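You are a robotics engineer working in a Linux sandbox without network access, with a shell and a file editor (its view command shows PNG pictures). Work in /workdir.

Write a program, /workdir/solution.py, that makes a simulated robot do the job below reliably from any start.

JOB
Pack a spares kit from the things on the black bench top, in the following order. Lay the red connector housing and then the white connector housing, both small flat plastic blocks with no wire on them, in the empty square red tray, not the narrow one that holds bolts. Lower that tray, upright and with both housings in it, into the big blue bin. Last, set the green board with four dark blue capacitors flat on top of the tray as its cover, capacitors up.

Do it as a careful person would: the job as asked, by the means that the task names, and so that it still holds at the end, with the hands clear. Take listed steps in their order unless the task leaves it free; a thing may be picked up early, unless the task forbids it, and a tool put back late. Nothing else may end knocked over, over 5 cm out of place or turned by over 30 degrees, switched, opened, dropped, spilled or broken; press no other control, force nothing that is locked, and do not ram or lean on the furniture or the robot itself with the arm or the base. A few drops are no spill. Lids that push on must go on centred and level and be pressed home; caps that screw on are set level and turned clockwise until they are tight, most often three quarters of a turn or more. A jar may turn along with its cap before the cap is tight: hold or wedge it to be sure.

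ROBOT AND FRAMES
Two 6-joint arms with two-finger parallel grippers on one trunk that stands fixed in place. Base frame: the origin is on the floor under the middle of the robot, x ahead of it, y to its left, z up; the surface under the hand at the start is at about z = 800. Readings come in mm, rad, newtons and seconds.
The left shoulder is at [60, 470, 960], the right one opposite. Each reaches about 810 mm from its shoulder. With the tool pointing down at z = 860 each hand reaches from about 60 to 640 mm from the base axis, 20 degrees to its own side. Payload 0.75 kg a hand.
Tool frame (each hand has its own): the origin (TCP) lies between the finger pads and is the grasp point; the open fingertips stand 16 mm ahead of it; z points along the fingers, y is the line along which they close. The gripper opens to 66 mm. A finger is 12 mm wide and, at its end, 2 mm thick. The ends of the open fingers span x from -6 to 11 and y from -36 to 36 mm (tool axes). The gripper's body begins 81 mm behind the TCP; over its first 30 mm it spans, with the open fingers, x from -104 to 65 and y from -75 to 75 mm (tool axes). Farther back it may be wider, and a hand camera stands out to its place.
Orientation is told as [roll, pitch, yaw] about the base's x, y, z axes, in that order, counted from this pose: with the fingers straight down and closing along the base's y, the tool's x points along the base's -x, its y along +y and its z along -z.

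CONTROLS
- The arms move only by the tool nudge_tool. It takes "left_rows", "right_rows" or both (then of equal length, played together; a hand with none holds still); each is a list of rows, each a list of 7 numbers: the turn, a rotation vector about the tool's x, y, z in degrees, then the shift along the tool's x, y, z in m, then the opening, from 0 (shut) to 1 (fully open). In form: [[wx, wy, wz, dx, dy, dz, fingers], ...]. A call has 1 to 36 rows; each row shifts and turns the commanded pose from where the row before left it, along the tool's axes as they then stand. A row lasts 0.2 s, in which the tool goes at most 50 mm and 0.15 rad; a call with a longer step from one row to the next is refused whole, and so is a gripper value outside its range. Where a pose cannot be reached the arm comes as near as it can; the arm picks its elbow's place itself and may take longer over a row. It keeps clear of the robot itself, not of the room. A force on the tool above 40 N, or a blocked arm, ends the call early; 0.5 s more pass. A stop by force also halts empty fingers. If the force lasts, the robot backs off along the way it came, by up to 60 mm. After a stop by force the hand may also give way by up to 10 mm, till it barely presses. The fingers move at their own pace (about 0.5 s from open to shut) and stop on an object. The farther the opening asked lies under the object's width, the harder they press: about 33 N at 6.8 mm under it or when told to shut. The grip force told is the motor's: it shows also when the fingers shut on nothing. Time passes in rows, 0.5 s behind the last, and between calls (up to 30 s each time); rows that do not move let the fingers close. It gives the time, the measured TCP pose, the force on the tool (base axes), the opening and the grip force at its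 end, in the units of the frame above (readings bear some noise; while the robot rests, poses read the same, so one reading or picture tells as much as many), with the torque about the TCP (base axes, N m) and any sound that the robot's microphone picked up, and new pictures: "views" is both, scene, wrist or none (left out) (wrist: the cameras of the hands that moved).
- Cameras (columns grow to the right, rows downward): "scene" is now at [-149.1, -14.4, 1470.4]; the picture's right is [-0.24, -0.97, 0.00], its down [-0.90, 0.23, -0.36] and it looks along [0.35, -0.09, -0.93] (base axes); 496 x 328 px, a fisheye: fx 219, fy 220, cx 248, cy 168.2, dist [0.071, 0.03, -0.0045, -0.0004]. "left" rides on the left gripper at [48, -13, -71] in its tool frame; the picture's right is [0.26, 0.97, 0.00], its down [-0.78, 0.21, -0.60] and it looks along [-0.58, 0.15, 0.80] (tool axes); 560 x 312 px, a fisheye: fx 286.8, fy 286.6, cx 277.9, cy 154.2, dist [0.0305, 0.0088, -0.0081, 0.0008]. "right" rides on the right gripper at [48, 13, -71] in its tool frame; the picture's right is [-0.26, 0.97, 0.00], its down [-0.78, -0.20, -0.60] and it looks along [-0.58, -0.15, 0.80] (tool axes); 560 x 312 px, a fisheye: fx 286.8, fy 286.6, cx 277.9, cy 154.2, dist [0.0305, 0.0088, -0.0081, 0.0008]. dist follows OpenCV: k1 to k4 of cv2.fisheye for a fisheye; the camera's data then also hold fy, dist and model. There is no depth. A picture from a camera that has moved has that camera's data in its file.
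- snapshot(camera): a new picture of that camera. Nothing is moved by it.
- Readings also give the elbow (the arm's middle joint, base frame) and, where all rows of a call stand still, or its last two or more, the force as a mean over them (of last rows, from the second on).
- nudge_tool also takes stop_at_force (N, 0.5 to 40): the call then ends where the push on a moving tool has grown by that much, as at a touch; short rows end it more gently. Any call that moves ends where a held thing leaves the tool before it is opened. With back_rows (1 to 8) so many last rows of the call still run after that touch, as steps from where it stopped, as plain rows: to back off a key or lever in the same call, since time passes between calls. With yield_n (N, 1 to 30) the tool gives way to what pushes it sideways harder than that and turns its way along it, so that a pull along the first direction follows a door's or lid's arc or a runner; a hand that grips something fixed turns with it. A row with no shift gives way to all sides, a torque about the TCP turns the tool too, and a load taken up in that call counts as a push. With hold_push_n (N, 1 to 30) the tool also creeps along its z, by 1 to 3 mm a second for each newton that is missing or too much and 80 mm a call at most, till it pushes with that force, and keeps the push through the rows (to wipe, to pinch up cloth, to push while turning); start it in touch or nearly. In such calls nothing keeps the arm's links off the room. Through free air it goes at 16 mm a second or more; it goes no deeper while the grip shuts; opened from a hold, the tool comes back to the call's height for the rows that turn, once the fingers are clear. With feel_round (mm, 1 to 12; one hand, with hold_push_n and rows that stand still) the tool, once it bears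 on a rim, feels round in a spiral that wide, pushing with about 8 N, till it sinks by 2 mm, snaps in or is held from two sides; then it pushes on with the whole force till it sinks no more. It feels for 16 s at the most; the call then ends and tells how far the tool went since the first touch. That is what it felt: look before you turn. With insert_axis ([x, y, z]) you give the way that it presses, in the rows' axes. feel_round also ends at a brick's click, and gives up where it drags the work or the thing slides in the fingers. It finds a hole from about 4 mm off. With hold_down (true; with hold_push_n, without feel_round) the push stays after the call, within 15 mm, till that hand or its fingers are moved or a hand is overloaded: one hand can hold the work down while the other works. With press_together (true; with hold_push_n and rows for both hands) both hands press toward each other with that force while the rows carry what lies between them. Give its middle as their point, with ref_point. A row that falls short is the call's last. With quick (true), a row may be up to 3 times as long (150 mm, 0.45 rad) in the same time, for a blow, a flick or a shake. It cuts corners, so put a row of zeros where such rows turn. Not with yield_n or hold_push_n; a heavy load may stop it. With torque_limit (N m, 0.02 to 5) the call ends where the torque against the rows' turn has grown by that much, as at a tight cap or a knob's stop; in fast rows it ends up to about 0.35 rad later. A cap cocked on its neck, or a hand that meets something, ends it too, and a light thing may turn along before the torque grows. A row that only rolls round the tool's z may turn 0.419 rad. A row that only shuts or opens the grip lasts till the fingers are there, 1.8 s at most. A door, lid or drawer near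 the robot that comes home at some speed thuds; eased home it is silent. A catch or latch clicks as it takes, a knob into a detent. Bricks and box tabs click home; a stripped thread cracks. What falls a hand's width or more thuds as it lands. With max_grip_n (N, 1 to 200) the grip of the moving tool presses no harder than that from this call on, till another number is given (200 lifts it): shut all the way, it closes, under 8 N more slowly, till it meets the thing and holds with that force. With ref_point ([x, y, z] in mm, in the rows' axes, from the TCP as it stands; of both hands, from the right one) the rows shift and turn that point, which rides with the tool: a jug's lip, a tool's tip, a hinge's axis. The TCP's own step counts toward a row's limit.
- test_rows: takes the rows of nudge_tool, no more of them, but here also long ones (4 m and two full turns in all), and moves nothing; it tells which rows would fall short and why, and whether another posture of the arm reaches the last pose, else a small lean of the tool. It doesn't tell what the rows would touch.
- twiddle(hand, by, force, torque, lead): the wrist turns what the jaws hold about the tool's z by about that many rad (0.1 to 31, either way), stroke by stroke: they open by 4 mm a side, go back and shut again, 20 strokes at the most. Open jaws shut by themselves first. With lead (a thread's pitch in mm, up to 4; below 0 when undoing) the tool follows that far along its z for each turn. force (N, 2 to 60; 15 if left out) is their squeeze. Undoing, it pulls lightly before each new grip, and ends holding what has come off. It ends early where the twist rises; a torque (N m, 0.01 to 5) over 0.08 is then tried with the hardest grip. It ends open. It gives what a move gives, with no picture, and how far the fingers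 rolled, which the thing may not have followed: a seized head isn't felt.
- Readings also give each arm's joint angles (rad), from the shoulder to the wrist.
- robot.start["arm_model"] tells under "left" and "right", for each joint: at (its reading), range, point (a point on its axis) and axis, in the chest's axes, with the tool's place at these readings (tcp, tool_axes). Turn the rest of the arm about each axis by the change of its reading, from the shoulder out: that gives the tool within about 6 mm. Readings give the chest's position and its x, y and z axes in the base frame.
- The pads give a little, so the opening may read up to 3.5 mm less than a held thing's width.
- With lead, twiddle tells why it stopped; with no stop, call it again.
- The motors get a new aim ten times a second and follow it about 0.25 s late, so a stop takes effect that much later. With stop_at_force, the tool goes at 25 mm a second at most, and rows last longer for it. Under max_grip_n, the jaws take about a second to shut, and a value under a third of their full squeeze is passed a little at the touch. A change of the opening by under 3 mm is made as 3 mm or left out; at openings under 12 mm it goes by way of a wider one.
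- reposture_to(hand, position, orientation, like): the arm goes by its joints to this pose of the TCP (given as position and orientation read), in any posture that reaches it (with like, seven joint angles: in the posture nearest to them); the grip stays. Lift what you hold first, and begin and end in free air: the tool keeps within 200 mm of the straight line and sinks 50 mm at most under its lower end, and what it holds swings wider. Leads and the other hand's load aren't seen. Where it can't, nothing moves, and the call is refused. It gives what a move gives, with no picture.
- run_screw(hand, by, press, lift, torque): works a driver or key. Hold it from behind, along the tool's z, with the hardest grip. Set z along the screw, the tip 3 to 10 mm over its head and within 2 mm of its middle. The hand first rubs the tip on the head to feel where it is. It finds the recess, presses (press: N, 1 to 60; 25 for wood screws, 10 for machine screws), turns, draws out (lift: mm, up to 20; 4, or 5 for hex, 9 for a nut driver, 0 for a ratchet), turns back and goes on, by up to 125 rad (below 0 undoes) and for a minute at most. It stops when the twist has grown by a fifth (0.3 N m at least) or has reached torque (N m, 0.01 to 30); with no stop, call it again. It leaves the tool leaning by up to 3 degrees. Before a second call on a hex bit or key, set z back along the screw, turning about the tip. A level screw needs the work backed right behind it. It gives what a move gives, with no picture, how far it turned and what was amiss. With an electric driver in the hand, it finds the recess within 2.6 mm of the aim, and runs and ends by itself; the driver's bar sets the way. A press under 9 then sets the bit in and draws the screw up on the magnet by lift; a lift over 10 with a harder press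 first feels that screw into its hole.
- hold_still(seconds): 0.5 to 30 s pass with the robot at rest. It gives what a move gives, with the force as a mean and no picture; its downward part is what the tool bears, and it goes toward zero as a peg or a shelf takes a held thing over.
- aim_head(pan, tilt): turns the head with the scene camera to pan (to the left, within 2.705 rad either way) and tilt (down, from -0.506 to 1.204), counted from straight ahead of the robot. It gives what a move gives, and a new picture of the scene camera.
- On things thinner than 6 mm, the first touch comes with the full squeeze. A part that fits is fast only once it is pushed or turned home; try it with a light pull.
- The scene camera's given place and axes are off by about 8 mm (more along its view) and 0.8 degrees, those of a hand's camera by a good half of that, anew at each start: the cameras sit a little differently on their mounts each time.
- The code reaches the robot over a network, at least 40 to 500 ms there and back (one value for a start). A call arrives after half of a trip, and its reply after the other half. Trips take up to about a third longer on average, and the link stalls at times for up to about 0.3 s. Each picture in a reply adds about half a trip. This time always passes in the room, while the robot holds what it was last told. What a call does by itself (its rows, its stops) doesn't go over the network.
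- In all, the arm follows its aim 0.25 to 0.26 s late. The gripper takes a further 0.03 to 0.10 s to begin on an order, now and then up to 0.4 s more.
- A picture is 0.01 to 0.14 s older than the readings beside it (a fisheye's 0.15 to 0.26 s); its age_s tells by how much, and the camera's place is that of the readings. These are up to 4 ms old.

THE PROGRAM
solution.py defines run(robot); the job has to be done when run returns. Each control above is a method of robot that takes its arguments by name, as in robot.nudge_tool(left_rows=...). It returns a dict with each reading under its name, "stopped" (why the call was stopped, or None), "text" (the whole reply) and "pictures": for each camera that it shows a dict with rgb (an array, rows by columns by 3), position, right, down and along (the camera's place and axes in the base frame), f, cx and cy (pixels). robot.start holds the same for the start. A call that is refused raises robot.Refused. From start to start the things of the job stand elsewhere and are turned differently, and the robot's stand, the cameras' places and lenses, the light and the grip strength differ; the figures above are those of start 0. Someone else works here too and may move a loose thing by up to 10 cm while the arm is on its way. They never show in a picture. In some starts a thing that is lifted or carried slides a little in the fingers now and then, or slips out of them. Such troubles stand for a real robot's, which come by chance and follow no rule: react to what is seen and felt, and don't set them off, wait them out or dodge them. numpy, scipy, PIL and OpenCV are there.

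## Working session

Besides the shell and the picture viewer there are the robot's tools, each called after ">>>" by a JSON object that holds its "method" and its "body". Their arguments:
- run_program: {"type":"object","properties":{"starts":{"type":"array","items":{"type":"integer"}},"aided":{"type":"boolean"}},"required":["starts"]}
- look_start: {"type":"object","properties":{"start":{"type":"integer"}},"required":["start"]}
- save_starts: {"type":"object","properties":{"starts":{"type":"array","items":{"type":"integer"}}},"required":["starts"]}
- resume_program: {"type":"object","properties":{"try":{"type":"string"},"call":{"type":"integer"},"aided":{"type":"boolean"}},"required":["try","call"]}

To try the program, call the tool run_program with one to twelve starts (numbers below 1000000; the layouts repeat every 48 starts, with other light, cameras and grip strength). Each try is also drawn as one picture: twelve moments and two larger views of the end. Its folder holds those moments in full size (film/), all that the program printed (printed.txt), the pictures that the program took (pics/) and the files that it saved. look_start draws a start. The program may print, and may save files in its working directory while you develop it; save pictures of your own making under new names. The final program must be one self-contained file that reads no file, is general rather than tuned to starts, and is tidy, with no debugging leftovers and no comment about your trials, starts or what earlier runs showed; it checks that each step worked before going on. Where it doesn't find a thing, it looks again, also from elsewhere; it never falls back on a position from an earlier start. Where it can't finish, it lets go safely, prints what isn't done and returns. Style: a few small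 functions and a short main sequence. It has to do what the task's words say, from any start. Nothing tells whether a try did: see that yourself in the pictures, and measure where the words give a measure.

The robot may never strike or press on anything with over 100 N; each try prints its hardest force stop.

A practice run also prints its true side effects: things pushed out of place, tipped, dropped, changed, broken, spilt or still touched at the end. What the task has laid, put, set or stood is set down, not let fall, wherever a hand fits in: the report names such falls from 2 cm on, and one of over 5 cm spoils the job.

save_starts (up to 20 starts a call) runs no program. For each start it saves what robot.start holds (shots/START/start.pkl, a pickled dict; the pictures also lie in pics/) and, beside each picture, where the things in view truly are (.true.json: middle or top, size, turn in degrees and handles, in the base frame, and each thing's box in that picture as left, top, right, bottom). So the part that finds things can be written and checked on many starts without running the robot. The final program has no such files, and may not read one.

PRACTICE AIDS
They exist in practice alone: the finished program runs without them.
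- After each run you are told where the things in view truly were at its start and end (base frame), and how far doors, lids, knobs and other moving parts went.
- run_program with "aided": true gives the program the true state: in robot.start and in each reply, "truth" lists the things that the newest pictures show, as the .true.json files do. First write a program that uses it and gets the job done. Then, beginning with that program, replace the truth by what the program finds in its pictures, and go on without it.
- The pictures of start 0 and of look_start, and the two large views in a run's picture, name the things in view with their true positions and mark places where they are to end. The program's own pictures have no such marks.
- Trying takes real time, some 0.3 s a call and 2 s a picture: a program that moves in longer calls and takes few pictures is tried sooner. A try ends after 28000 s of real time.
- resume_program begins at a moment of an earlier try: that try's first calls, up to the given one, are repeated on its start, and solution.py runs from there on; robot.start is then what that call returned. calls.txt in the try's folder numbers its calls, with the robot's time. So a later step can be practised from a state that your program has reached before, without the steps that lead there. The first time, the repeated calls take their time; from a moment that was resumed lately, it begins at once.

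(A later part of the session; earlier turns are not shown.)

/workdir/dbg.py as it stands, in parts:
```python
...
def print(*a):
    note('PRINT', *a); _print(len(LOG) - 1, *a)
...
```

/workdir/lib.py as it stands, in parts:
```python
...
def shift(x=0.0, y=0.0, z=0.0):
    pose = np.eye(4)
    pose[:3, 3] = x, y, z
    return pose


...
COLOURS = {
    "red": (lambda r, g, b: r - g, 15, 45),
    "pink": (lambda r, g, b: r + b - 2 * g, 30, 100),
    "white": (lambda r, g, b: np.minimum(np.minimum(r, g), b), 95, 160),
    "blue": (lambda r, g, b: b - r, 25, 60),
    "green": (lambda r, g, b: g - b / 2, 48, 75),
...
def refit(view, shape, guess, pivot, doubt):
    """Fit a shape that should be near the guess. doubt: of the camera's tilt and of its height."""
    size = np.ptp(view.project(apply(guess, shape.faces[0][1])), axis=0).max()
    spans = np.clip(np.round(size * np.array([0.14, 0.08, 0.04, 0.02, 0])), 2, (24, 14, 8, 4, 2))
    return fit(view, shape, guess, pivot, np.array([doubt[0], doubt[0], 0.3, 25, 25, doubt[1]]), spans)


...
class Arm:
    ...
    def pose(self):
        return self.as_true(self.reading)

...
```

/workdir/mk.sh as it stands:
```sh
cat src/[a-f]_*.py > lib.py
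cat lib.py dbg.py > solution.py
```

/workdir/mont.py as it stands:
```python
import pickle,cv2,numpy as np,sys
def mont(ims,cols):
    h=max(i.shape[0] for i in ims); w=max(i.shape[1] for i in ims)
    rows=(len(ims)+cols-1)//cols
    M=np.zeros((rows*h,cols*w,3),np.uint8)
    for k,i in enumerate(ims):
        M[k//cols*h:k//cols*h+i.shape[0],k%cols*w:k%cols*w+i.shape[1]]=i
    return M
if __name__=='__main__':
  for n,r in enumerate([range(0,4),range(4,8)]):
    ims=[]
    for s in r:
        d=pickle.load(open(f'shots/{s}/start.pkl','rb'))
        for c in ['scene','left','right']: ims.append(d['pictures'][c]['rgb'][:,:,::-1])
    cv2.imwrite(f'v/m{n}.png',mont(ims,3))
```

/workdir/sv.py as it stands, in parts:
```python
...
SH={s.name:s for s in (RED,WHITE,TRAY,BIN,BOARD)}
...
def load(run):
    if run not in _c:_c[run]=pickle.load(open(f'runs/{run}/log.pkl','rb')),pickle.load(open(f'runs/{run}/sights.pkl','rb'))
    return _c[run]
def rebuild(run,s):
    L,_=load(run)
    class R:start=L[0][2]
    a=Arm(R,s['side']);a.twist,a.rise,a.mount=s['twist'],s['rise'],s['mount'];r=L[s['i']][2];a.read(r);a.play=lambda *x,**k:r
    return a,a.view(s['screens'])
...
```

```bash
cd /workdir && ls runs | tr '\n' ' '; echo; ls; cat t_scene.py; cat an5.py; cat runs/008_start1/notes.txt | cut -c1-200
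```

```text
002_start1 004_start1 005_start1 005_start10 005_start19 005_start4 006_start4 007_start4 008_start1 008_start4 009_start2 009_start3 009_start5 
D.pkl
an1.py
an2.py
an3.py
an4.py
an5.py
base.py
cam.py
dbg.py
ex1.py
ex2.py
ex3.py
ex4.py
fingers.py
kin.py
lib.py
mk.sh
mont.py
mount.pkl
pics
runs
shots
show.py
solution.py
src
src_old
start0
sv.py
t_plan.py
t_scene.py
t_wrist.py
tab.py
v
vis0.py
import pickle,json,time
exec(''.join(open('src/'+f).read() for f in('a_geom.py','b_shapes.py','c_vision.py')))
np.set_printoptions(suppress=True,precision=1,linewidth=170)
TN={'tray':'red connector tray','bin':'blue rework bin','board':'capacitor board','red housing':'connector housing','white housing':'connector housing'}
for s in range(32):
    d=pickle.load(open(f'shots/{s}/start.pkl','rb'));p=d['pictures']['scene'];v=View(p,camera_pose(p))
    T=[t for c in('scene','left','right') for t in json.load(open(f'shots/{s}/pics/000_{c}.true.json'))['things'] if 'centre' in t]
    o='%2d'%s;t0=time.time()
    for sh in THINGS:
        f=search(v,sh,BENCH_AREA,BENCH,2);P=f[0][1]
        t=min([t for t in T if t['name']==TN[sh.name]],key=lambda t:norm(P[:2,3]-t['centre'][:2]))
        o+=' | %s %.2f %.2f %3.0f %4.0f'%(sh.name[:3],f[0][0],f[1][0],norm(P[:2,3]-t['centre'][:2]),np.degrees(wrap(yaw_of(P)-np.radians(t['yaw']),sh.period)))
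    print(o,'%.1f'%(time.time()-t0))
from sv import *
import glob,os
np.set_printoptions(suppress=True,precision=0,linewidth=170)
for d in sorted(glob.glob('runs/00[89]*')):
    run=os.path.basename(d);L,S=load(run);seen=set()
    for s in S:
        if 'housing' in s['shape'] and s['place'] is not None:
            key=(s['shape'],s['level']>801,s['side'])
            if key in seen:continue
            seen.add(key);a,v=rebuild(run,s);P=s['place'];im=v.picture['rgb'].astype(np.float32)
            top=sample3=np.array([sample(im[...,c].copy(),v.project(apply(P,ring(18,6,0,9)))) for c in range(3)]).mean(1)
            rg=np.array([sample(im[...,c].copy(),v.project(apply(P,ring(48,34,12,0)))) for c in range(3)]).T
            o=np.argsort(rg[:,1])
            print(run,s['i'],s['side'][0],s['shape'][:3],s['level'],top,'ring',rg[o[2]],rg[o[10]],rg[o[-3]])
    p=[r for n,k,r in L if n=='aim_head'][0]['pictures']['scene'];v=View(p,camera_pose(p))
    for sh in HOUSINGS:
        P=search(v,sh,BENCH_AREA,BENCH,1)[0][1];u=v.project(apply(P,[(0,0,7)]));print('   head',sh.name,np.array([sample(c,u) for c in v.rgb]).ravel())
 11 sight l board r130 first 0.95/0.91 best 0.95/0.91 at [325.3 255.4 797.7] yaw 18.1 tilt 3.4 moved 15.2 err [8.3 9.4] -3.9 tw [0. 0. 0.] 0.0
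 13 sight l board r130 first 0.97/0.98 best 0.97/0.98 at [324.6 242.6 800. ] yaw 18.1 tilt 0.0 moved 5.5 err [ 7.6 -3.4] -3.9 tw [-2.2  2.2  0. ] 0.4
 15 sight l board r130 first 0.96/0.75 best 0.96/0.75 at [318.4 246.9 800. ] yaw 18.1 tilt 0.0 moved 2.2 err [1.4 0.9] -3.9 tw [-3.2  1.4 -0. ] 1.0
 18 sight r bin r130 first 1.00/0.59 best 1.00/0.59 at [ 367.8 -342.6  797.7] yaw 80.9 tilt 2.2 moved 17.9 err [ -1.2 -14.6] -2.1 tw [0. 0. 0.] 0.0
 20 sight r bin r130 first 1.00/0.63 best 1.00/0.63 at [ 374.4 -332.9  800. ] yaw 80.9 tilt 0.0 moved 2.4 err [ 5.4 -4.9] -2.1 tw [ 1.4 -1.4  0. ] -0.4
 22 sight r bin r130 first 1.00/0.64 best 1.00/0.64 at [ 372.4 -334.9  800. ] yaw 81.0 tilt 0.0 moved 0.6 err [ 3.4 -6.9] -2.0 tw [ 2.4 -0.9 -0. ] -0.2
 25 sight l tray r130 first 1.00/0.94 best 1.00/0.94 at [474.9  88.2 800. ] yaw 107.1 tilt 0.0 moved 14.1 err [2.9 1.2] 1.1 tw [-2.9  2.5  4.4] -1.9
 27 sight l white r130 first 0.93/1.00 best 0.93/1.00 at [280.3  48.9 800.6] yaw 141.1 tilt 0.0 moved 20.4 err [ 5.3 -3.1] -4.9 tw [-2.9  2.5  4.4] -1.9
 30 sight r red h r130 first 0.00/1.00 best 1.00/1.00 at [289.3 -61.3 801.2] yaw -2.3 tilt 0.0 moved 22.8 err [ 9.3 -4.3] -0.3 tw [ 2.4 -0.8  1.5] -0.2
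 30 PICK left red housing grasp [3] lean 24 open 34 t 58.6
 34 sight l red h r0 first 0.72/1.00 best 0.72/1.00 at [289.  -62.  803.5] yaw -1.1 tilt 0.1 moved 0.8 err [ 9. -5.] 0.9 tw [-2.9  2.5  4.4] -1.9
 37 lower l from [ 0.5  0.7 22.5] to [-0.8  0.7 -0.9] lead [-0.1 -2.8  4. ] calls 3 stretch 551
 38 grip 0 gap 12.8 force 31.7
 40 carry underside [30, 43] lead [ 2.4 -2.5 22.9] gap 12.8
 41 sight l tray r0 first 1.00/0.53 best 1.00/0.53 at [471.8  82.8 800. ] yaw 105.7 tilt 0.0 moved 6.2 err [-0.2 -4.2] -0.3 tw [-2.9  2.4  4.4] -1.9
 42 carry underside [58] lead [ 4.7 -2.2  8.2] gap 12.8
 46 lower l from [-1.6 -0.2 25.6] to [1.1 0.5 1.1] lead [-0.1 -1.5  2.9] calls 3 stretch 498
 47 grip 22 gap 22.0 force 1.2
 50 sight l tray r130 first 1.00/1.00 best 1.00/1.00 at [474.7  87.9 800. ] yaw 107.2 tilt 0.0 moved 5.9 err [2.7 0.9] 1.2 tw [-2.8  2.4  4.4] -1.9
 52 sight l red h r130 first 1.00/1.00 best 1.00/1.00 at [485.8  83.  804.2] yaw -27.3 tilt 0.0 moved 5.0 err [ 2.8 -0. ] 1.7 tw [-2.8  2.4  4.4] -1.9
 54 sight l white r130 first 1.00/1.00 best 1.00/1.00 at [281.   49.4 800.8] yaw 146.4 tilt 0.1 moved 0.9 err [ 6.  -2.6] 0.4 tw [-2.8  2.4  4.4] -1.9
 54 PICK left white housing grasp [7] lean 0 open 48 t 99.4
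 57 sight l white r0 first 1.00/1.00 best 1.00/1.00 at [276.6  49.7 799.5] yaw 146.1 tilt 0.1 moved 4.5 err [ 1.6 -2.3] 0.1 tw [-2.8  2.4  4.4] -1.9
 60 lower l from [ 3.6 -0.3 28.5] to [-0.5 -0.1  0.8] lead [-0.6  0.3  1.2] calls 3 stretch 481
 61 grip 0 gap 26.8 force 32.2
 63 carry underside [40, 58] lead [ 2.9 -2.   7.5] gap 26.8
 64 sight l tray r0 first 1.00/0.31 best 1.00/0.31 at [473.3  87.5 799.3] yaw 105.6 tilt 0.4 moved 1.4 err [1.3 0.5] -0.4 tw [-2.8  2.4  4.4] -1.9
 65 carry underside [58] lead [ 3.3 -3.3  8.4] gap 26.8
 75 lower l from [-1.4  1.4 24.8] to [-0.6 -0.1  1.7] lead [-3.   3.1 -4.8] calls 9 stretch 558
 76 grip 36 gap 35.6 force 0.0
 79 sight l tray r130 first 1.00/0.95 best 1.00/0.95 at [472.9  89.5 800. ] yaw 106.4 tilt 0.0 moved 2.0 err [2.9 1.5] 1.4 tw [-2.8  2.3  4.4] -1.7
 81 sight l red h r130 first 1.00/1.00 best 1.00/1.00 at [484.   84.7 803.5] yaw -27.2 tilt 0.0 moved 0.3 err [3.  0.7] 2.8 tw [-2.8  2.3  4.4] -1.7
 83 sight l white r130 first 0.90/1.00 best 0.90/1.00 at [457.5  82.9 799.8] yaw -73.8 tilt 0.5 moved 1.9 err [ 5.5 -2.1] 1.2 tw [-2.8  2.3  4.4] -1.7
 85 sight l tray r130 first 1.00/0.94 best 1.00/0.94 at [473.2  89.5 800. ] yaw 106.4 tilt 0.0 moved 0.3 err [3.2 1.5] 1.4 tw [-2.8  2.2  4.4] -2.1
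 85 PICK right tray grasp [27] lean 24 open 30 t 149.4
 89 sight r tray r0 first 1.00/0.55 best 1.00/0.55 at [472.1  85.3 800. ] yaw 103.5 tilt 0.0 moved 4.3 err [ 2.1 -2.7] -1.5 tw [ 1.9 -0.6  1.5] 3.4
 93 lower r from [-0.3 -2.9 27.4] to [-1.1 -0.3 -1.5] lead [1.5 3.2 8.8] calls 4 stretch 581
 94 grip 0 gap 1.8 force 32.4
 97 carry underside [82, 107, 107] lead [ 1.9  0.1 17.1] gap 1.8
 98 sight r bin r0 first 0.73/0.26 best 0.73/0.26 at [ 371.1 -339.4  799.6] yaw 83.2 tilt 0.2 moved 7.2 err [  2.1 -11.4] 0.2 tw [ 1.9 -0.6  1.5] 3.4
 99 carry underside [110] lead [-0.1 -2.8 14.2] gap 1.8
103 lower r from [ 0.1  1.1 28. ] to [ 0.6 -0.6  7.1] lead [-0.   0.  -5.9] calls 3 stretch 438
104 grip 28 gap 26.0 force 0.1
107 sight r bin r130 first 1.00/0.56 best 1.00/0.56 at [ 372.5 -332.8  800. ] yaw 82.4 tilt 0.0 moved 6.8 err [ 3.5 -4.8] -0.6 tw [ 1.7 -1.1  1.5] 0.0
109 sight r tray r130 first 1.00/1.00 best 1.00/1.00 at [ 336.3 -334.   803. ] yaw -96.9 tilt 0.0 moved 6.4 err [ 2.3 -3. ] -0.9 tw [ 2.3 -1.1  1.5] -3.2
111 sight r red h r130 first 0.70/1.00 best 0.70/1.00 at [ 328.5 -325.8  805.2] yaw 129.9 tilt 0.0 moved 0.8 err [ 4.5 -2.8] 0.9 tw [ 2.3 -1.1  1.5] -3.2
113 sight r white r130 first 0.68/1.00 best 0.68/1.00 NONE tw [ 2.3 -1.1  1.5] -3.2
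117 sight r white r130 first 0.70/1.00 best 0.70/1.00 at [ 358.1 -335.5  800.1] yaw 83.4 tilt 0.0 moved 10.2 err [ 7.1 -1.5] -0.6 tw [ 2.3 -1.1  1.5] -3.2
120 sight l board r130 first 0.96/0.96 best 0.96/0.96 at [324.6 248.9 800. ] yaw 22.5 tilt 0.0 moved 0.6 err [7.6 2.9] 0.5 tw [-2.9  1.7  4.4] 0.4
120 PICK left board grasp [0] lean 0 open 66.0 t 219.1
123 sight l board r0 first 0.92/0.62 best 0.92/0.62 at [322.1 248.3 800. ] yaw 21.3 tilt 0.0 moved 2.6 err [5.1 2.3] -0.7 tw [-2.4  1.5  4.4] 0.9
128 lower l from [ 1.9  1.1 40.3] to [-0.6 -0.3 -0.6] lead [-0.1  0.3  1.4] calls 5 stretch 334
129 grip 0 gap 59.6 force 31.8
131 carry underside [48, 55] lead [-0.6 -4.  10.6] gap 59.6
137 lower l from [ 1.4  0.6 24.3] to [-1.2 -1.6  1.4] lead [ 2.8  1.9 -0.2] calls 5 stretch 523
138 grip 66.0 gap 66.0 force 0.0
142 sight r board r130 first 0.96/0.90 best 0.96/0.90 at [271.9  -3.7 800. ] yaw 45.6 tilt 0.0 moved 4.2 err [ 6.9 -2.7] -1.4 tw [2.8 0.3 1.5] 1.4
144 sight r bin r130 first 1.00/0.55 best 1.00/0.55 at [ 372.6 -331.6  800. ] yaw 82.3 tilt 0.0 moved 1.2 err [ 3.6 -3.6] -0.7 tw [ 2.  -1.   1.5] -0.1
146 sight r tray r130 first 1.00/1.00 best 1.00/1.00 at [ 336.  -335.2  803. ] yaw -96.7 tilt 0.0 moved 2.5 err [ 2.  -4.2] -0.7 tw [ 1.9 -0.9  1.5] -2.4
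148 sight r red h r130 first 0.70/1.00 best 0.70/1.00 at [ 328.5 -326.4  804.6] yaw 130.0 tilt 0.1 moved 0.7 err [ 4.5 -3.4] 1.0 tw [ 1.9 -0.9  1.5] -2.4
150 sight r white r130 first 0.68/1.00 best 0.68/1.00 NONE tw [ 1.9 -0.9  1.5] -2.4
154 sight r white r130 first 0.88/1.00 best 0.88/1.00 at [ 356.8 -336.3  800.6] yaw 87.4 tilt 0.0 moved 8.9 err [ 5.8 -2.3] 3.4 tw [ 1.9 -0.9  1.5] -2.4
156 sight r board r130 first 0.96/0.90 best 0.96/0.90 at [271.7  -4.3 800. ] yaw 45.5 tilt 0.0 moved 0.6 err [ 6.7 -3.3] -1.5 tw [2.7 0.4 1.5] 1.3
156 PICK right board grasp [0] lean 0 open 66.0 t 282.1
159 sight r board r0 first 0.90/0.76 best 0.90/0.76 at [271.7  -5.3 800. ] yaw 45.9 tilt 0.0 moved 1.0 err [ 6.7 -4.3] -1.1 tw [2.6 0.4 1.5] 2.3
163 lower r from [ 1.3 -0.2 40.2] to [-0.   0.1  0.9] lead [-1.8  1.5  2.1] calls 4 stretch 509
164 grip 0 gap 60.2 force 32.2
166 carry underside [93, 118] lead [ 0.7 -0.2  6.5] gap 60.2
167 sight r bin r0 first 0.86/0.37 best 0.86/0.37 at [ 364.6 -322.9  802.9] yaw 82.4 tilt 2.1 moved 11.8 err [-4.4  5.1] -0.6 tw [2.6 0.4 1.5] 2.3
168 carry underside [121] lead [2.1 3.3 3.3] gap 60.2
172 lower r from [-0.  -0.5 30.6] to [-0.9 -0.   0.8] lead [ 0.5  0.2 -1.1] calls 3 stretch 304
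173 grip 66.0 gap 66.0 force 0.2
176 sight r board r130 first 0.96/0.94 best 0.96/0.94 at [ 329.4 -329.   825. ] yaw 83.8 tilt 0.0 moved 2.7 err [ 4.4 -3. ] -1.2 tw [ 2.2 -0.8  1.5] -0.9
177 END t 317.6 cpu 13
```

```bash
cd /workdir && sh mk.sh && python3 sv.py 008_start1:34,111,113,117,83,57 z=5 crop=330 c=3
```

```text
(no output)
```

View /workdir/v/a.png

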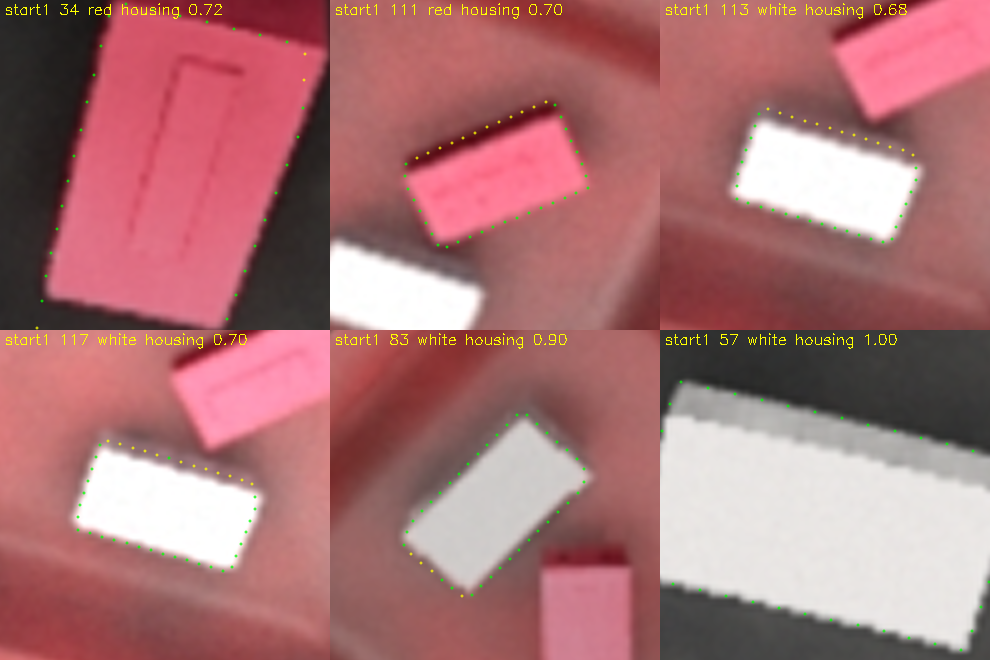

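```bash
cd /workdir && python3 sv.py 008_start1:34 z=2 c=1 && cat > an6.py <<'E'
from sv import *
import glob,os
np.set_printoptions(suppress=True,precision=1,linewidth=170)
import lib
cands={
 'old':(lambda r,g,b:r+b-2*g, lambda r,g,b:np.minimum(np.minimum(r,g),b)),
 'new':(lambda r,g,b:np.minimum(r-g,3*(b-g)+20), lambda r,g,b:2*np.minimum(np.minimum(r,g),b)-np.maximum(np.maximum(r,g),b)),
 'clip':(lambda r,g,b:np.minimum(np.minimum(r-g,3*(b-g)+20),70), lambda r,g,b:np.minimum(2*np.minimum(np.minimum(r,g),b)-np.maximum(np.maximum(r,g),b),150)),
}
for d in sorted(glob.glob('runs/00[5-9]*')):
    run=os.path.basename(d)
    try:L,S=load(run)
    except Exception: continue
    for s in S:
        if 'housing' in s['shape']:
            a,v=rebuild(run,s);sh=SH[s['shape']];b=max(s['fits'],key=lambda f:f[1]*(f[2]>s['least']))
            o='%s %3d %s %d r%3d'%(run,s['i'],sh.name[:3],s['level'],s['reach'])
            for k,(p,w) in cands.items():
                COLOURS['pink']=(p,30,100);COLOURS['white']=(w,95,160)
                f=refit(v,sh,shift(3,-2,0)@shift(z=s['level']-b[0][2,3])@b[0],a.pose[:3,3],(0.005,1.5))
                o+=' | %s %.2f %s'%(k,f.fitting,(f.pose[:3,3]-np.r_[b[0][:2,3],s['level']]))
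            print(o)
E
python3 an6.py
```

```text
008_start1  27 whi 800 r130 | old 0.82 [ 3.3 -2.  -1.1] | new 0.82 [ 3.3 -2.  -1. ] | clip 0.90 [0.7 0.8 2.6]
008_start1  30 red 800 r130 | old 1.00 [ 0.  -0.   1.3] | new 0.97 [0.4 0.4 0.5] | clip 0.97 [0.1 0.1 1.4]
008_start1  34 red 800 r  0 | old 0.72 [0.  0.  3.4] | new 1.00 [-7.  -0.1  4.5] | clip 1.00 [-7.  -0.1  4.6]
008_start1  52 red 803 r130 | old 1.00 [-0.  -0.   1.1] | new 1.00 [ 0.1 -0.1  0. ] | clip 1.00 [ 0.  -0.1  0.3]
008_start1  54 whi 800 r130 | old 1.00 [ 0.1 -0.1  0.4] | new 1.00 [ 0.1 -0.1  0.5] | clip 1.00 [-0.2  0.4  2.2]
008_start1  57 whi 800 r  0 | old 1.00 [-0.  -0.  -0.6] | new 1.00 [-0.  -0.  -0.6] | clip 1.00 [0.2 0.5 1.1]
008_start1  81 red 803 r130 | old 1.00 [ 0.4 -0.2 -0.4] | new 0.93 [ 0.8 -0.5 -1. ] | clip 0.93 [ 0.6 -0.3 -0.4]
008_start1  83 whi 803 r130 | old 0.90 [ 0.   0.1 -3.2] | new 0.90 [ 0.   0.1 -3.2] | clip 0.97 [-0.6  0.7 -2.3]
008_start1 111 red 806 r130 | old 0.75 [ 0.8  0.7 -1.1] | new 0.78 [ 0.8  0.3 -1.7] | clip 0.97 [ 0.4  0.3 -0.7]
008_start1 113 whi 806 r130 | old 0.68 [ 0.9 -0.5 -1.8] | new 0.68 [ 1.  -0.5 -1.7] | clip 0.95 [-0.8 -0.7 -0.3]
008_start1 117 whi 806 r130 | old 0.65 [-1.  -0.5 -0.6] | new 0.65 [-0.9 -0.6 -0.7] | clip 0.85 [-2.1 -0.9 -0.3]
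008_start1 148 red 806 r130 | old 0.68 [ 0.9  0.8 -0.6] | new 0.68 [ 0.8  0.7 -0.6] | clip 1.00 [-0.   0.2 -0.3]
008_start1 150 whi 806 r130 | old 0.68 [-2.  -0.8 -0.8] | new 0.68 [-1.8 -0.8 -1.1] | clip 0.97 [-3.3 -1.   0. ]
008_start1 154 whi 806 r130 | old 0.65 [ 0.4 -0.7 -1.4] | new 0.65 [ 0.5 -0.8 -1.5] | clip 0.93 [-1.1 -0.9 -0.5]
008_start4  27 whi 800 r130 | old 1.00 [-0. -0.  1.] | new 1.00 [-0.  -0.   0.9] | clip 0.82 [-0.6  0.4  2.6]
008_start4  29 red 800 r130 | old 1.00 [-0.1 -0.   2. ] | new 1.00 [ 0.  -0.5  1.2] | clip 1.00 [-0.1 -0.4  1.3]
008_start4  32 red 800 r  0 | old 1.00 [ 0.2 -0.1  0.7] | new 1.00 [0.1 0.1 0.5] | clip 1.00 [-0.4  0.2  1.4]
008_start4  53 red 803 r130 | old 0.97 [ 0. -0.  0.] | new 0.95 [ 0.3  0.4 -0.9] | clip 1.00 [0.1 0.1 0. ]
008_start4  56 whi 800 r130 | old 1.00 [ 0.2 -0.2  0.8] | new 1.00 [ 0.2 -0.3  0.7] | clip 0.90 [-0.3  0.2  2.6]
008_start4  59 whi 800 r  0 | old 1.00 [ 0.  -0.   1.3] | new 1.00 [-0.  -0.   1.4] | clip 1.00 [-0.8  0.6  3.1]
008_start4  63 whi 800 r  0 | old 1.00 [ 0.1 -0.1  1.1] | new 1.00 [ 0.1 -0.1  1.2] | clip 1.00 [-0.6  0.5  2.9]
008_start4  81 red 803 r130 | old 0.97 [ 0.  -0.  -0.3] | new 0.93 [ 0.2  0.2 -0.7] | clip 0.97 [ 0.2  0.1 -0.4]
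008_start4  83 whi 803 r130 | old 0.68 [ 1.6  1.1 -0.9] | new 0.68 [ 1.6  1.1 -0.9] | clip 0.95 [-0.5 -0.4  0.9]
008_start4 112 red 806 r130 | old 1.00 [-0.  -0.  -0.3] | new 0.95 [ 0.7  0.4 -1.5] | clip 1.00 [ 0.4  0.2 -0.5]
008_start4 114 whi 806 r130 | old 0.70 [-0.1 -0.1 -1. ] | new 0.70 [-0.1 -0.  -0.9] | clip 1.00 [-1.6 -0.5  0.7]
008_start4 144 red 806 r130 | old 1.00 [-0.1 -0.1  0.2] | new 0.95 [ 0.8  0.4 -1.4] | clip 1.00 [0.2 0.1 0.1]
008_start4 146 whi 806 r130 | old 0.70 [ 0.5 -0.1 -1. ] | new 0.68 [ 0.3 -0.2 -0.9] | clip 1.00 [-1.3 -0.8  1. ]
008_start4 164 red 806 r130 | old 1.00 [-0.   0.   0.5] | new 0.88 [ 0.7  0.2 -1.6] | clip 1.00 [0.1 0.1 0.4]
008_start4 166 whi 806 r130 | old 0.68 [ 0.3 -0.3 -0.4] | new 0.68 [ 0.3 -0.3 -0.3] | clip 0.97 [-0.9 -0.3  0.4]
009_start2  27 whi 800 r130 | old 0.82 [ 1.1 -2.4 -0. ] | new 0.82 [ 1.  -2.3  0. ] | clip 0.70 [ 0.5 -0.2  1. ]
009_start2  29 red 800 r130 | old 1.00 [-0.   0.   1.9] | new 1.00 [-0.1  0.2  2.2] | clip 1.00 [-0.2  0.3  2.5]
009_start3  26 whi 800 r130 | old 1.00 [ 0.  -0.  -0.2] | new 1.00 [-0.  -0.  -0.2] | clip 1.00 [-0.6  0.9  3.1]
009_start3  28 red 800 r130 | old 1.00 [ 0. -0.  1.] | new 1.00 [ 0.2 -0.   0.9] | clip 0.75 [-0.5  0.4  2.5]
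009_start5  27 whi 800 r130 | old 1.00 [0.  0.  1.7] | new 1.00 [0.  0.  1.7] | clip 0.72 [0.1 0.7 3.3]
009_start5  30 red 800 r130 | old 1.00 [0.  0.  3.1] | new 1.00 [0.1 0.3 2.3] | clip 1.00 [0.1 0.4 2.4]
```

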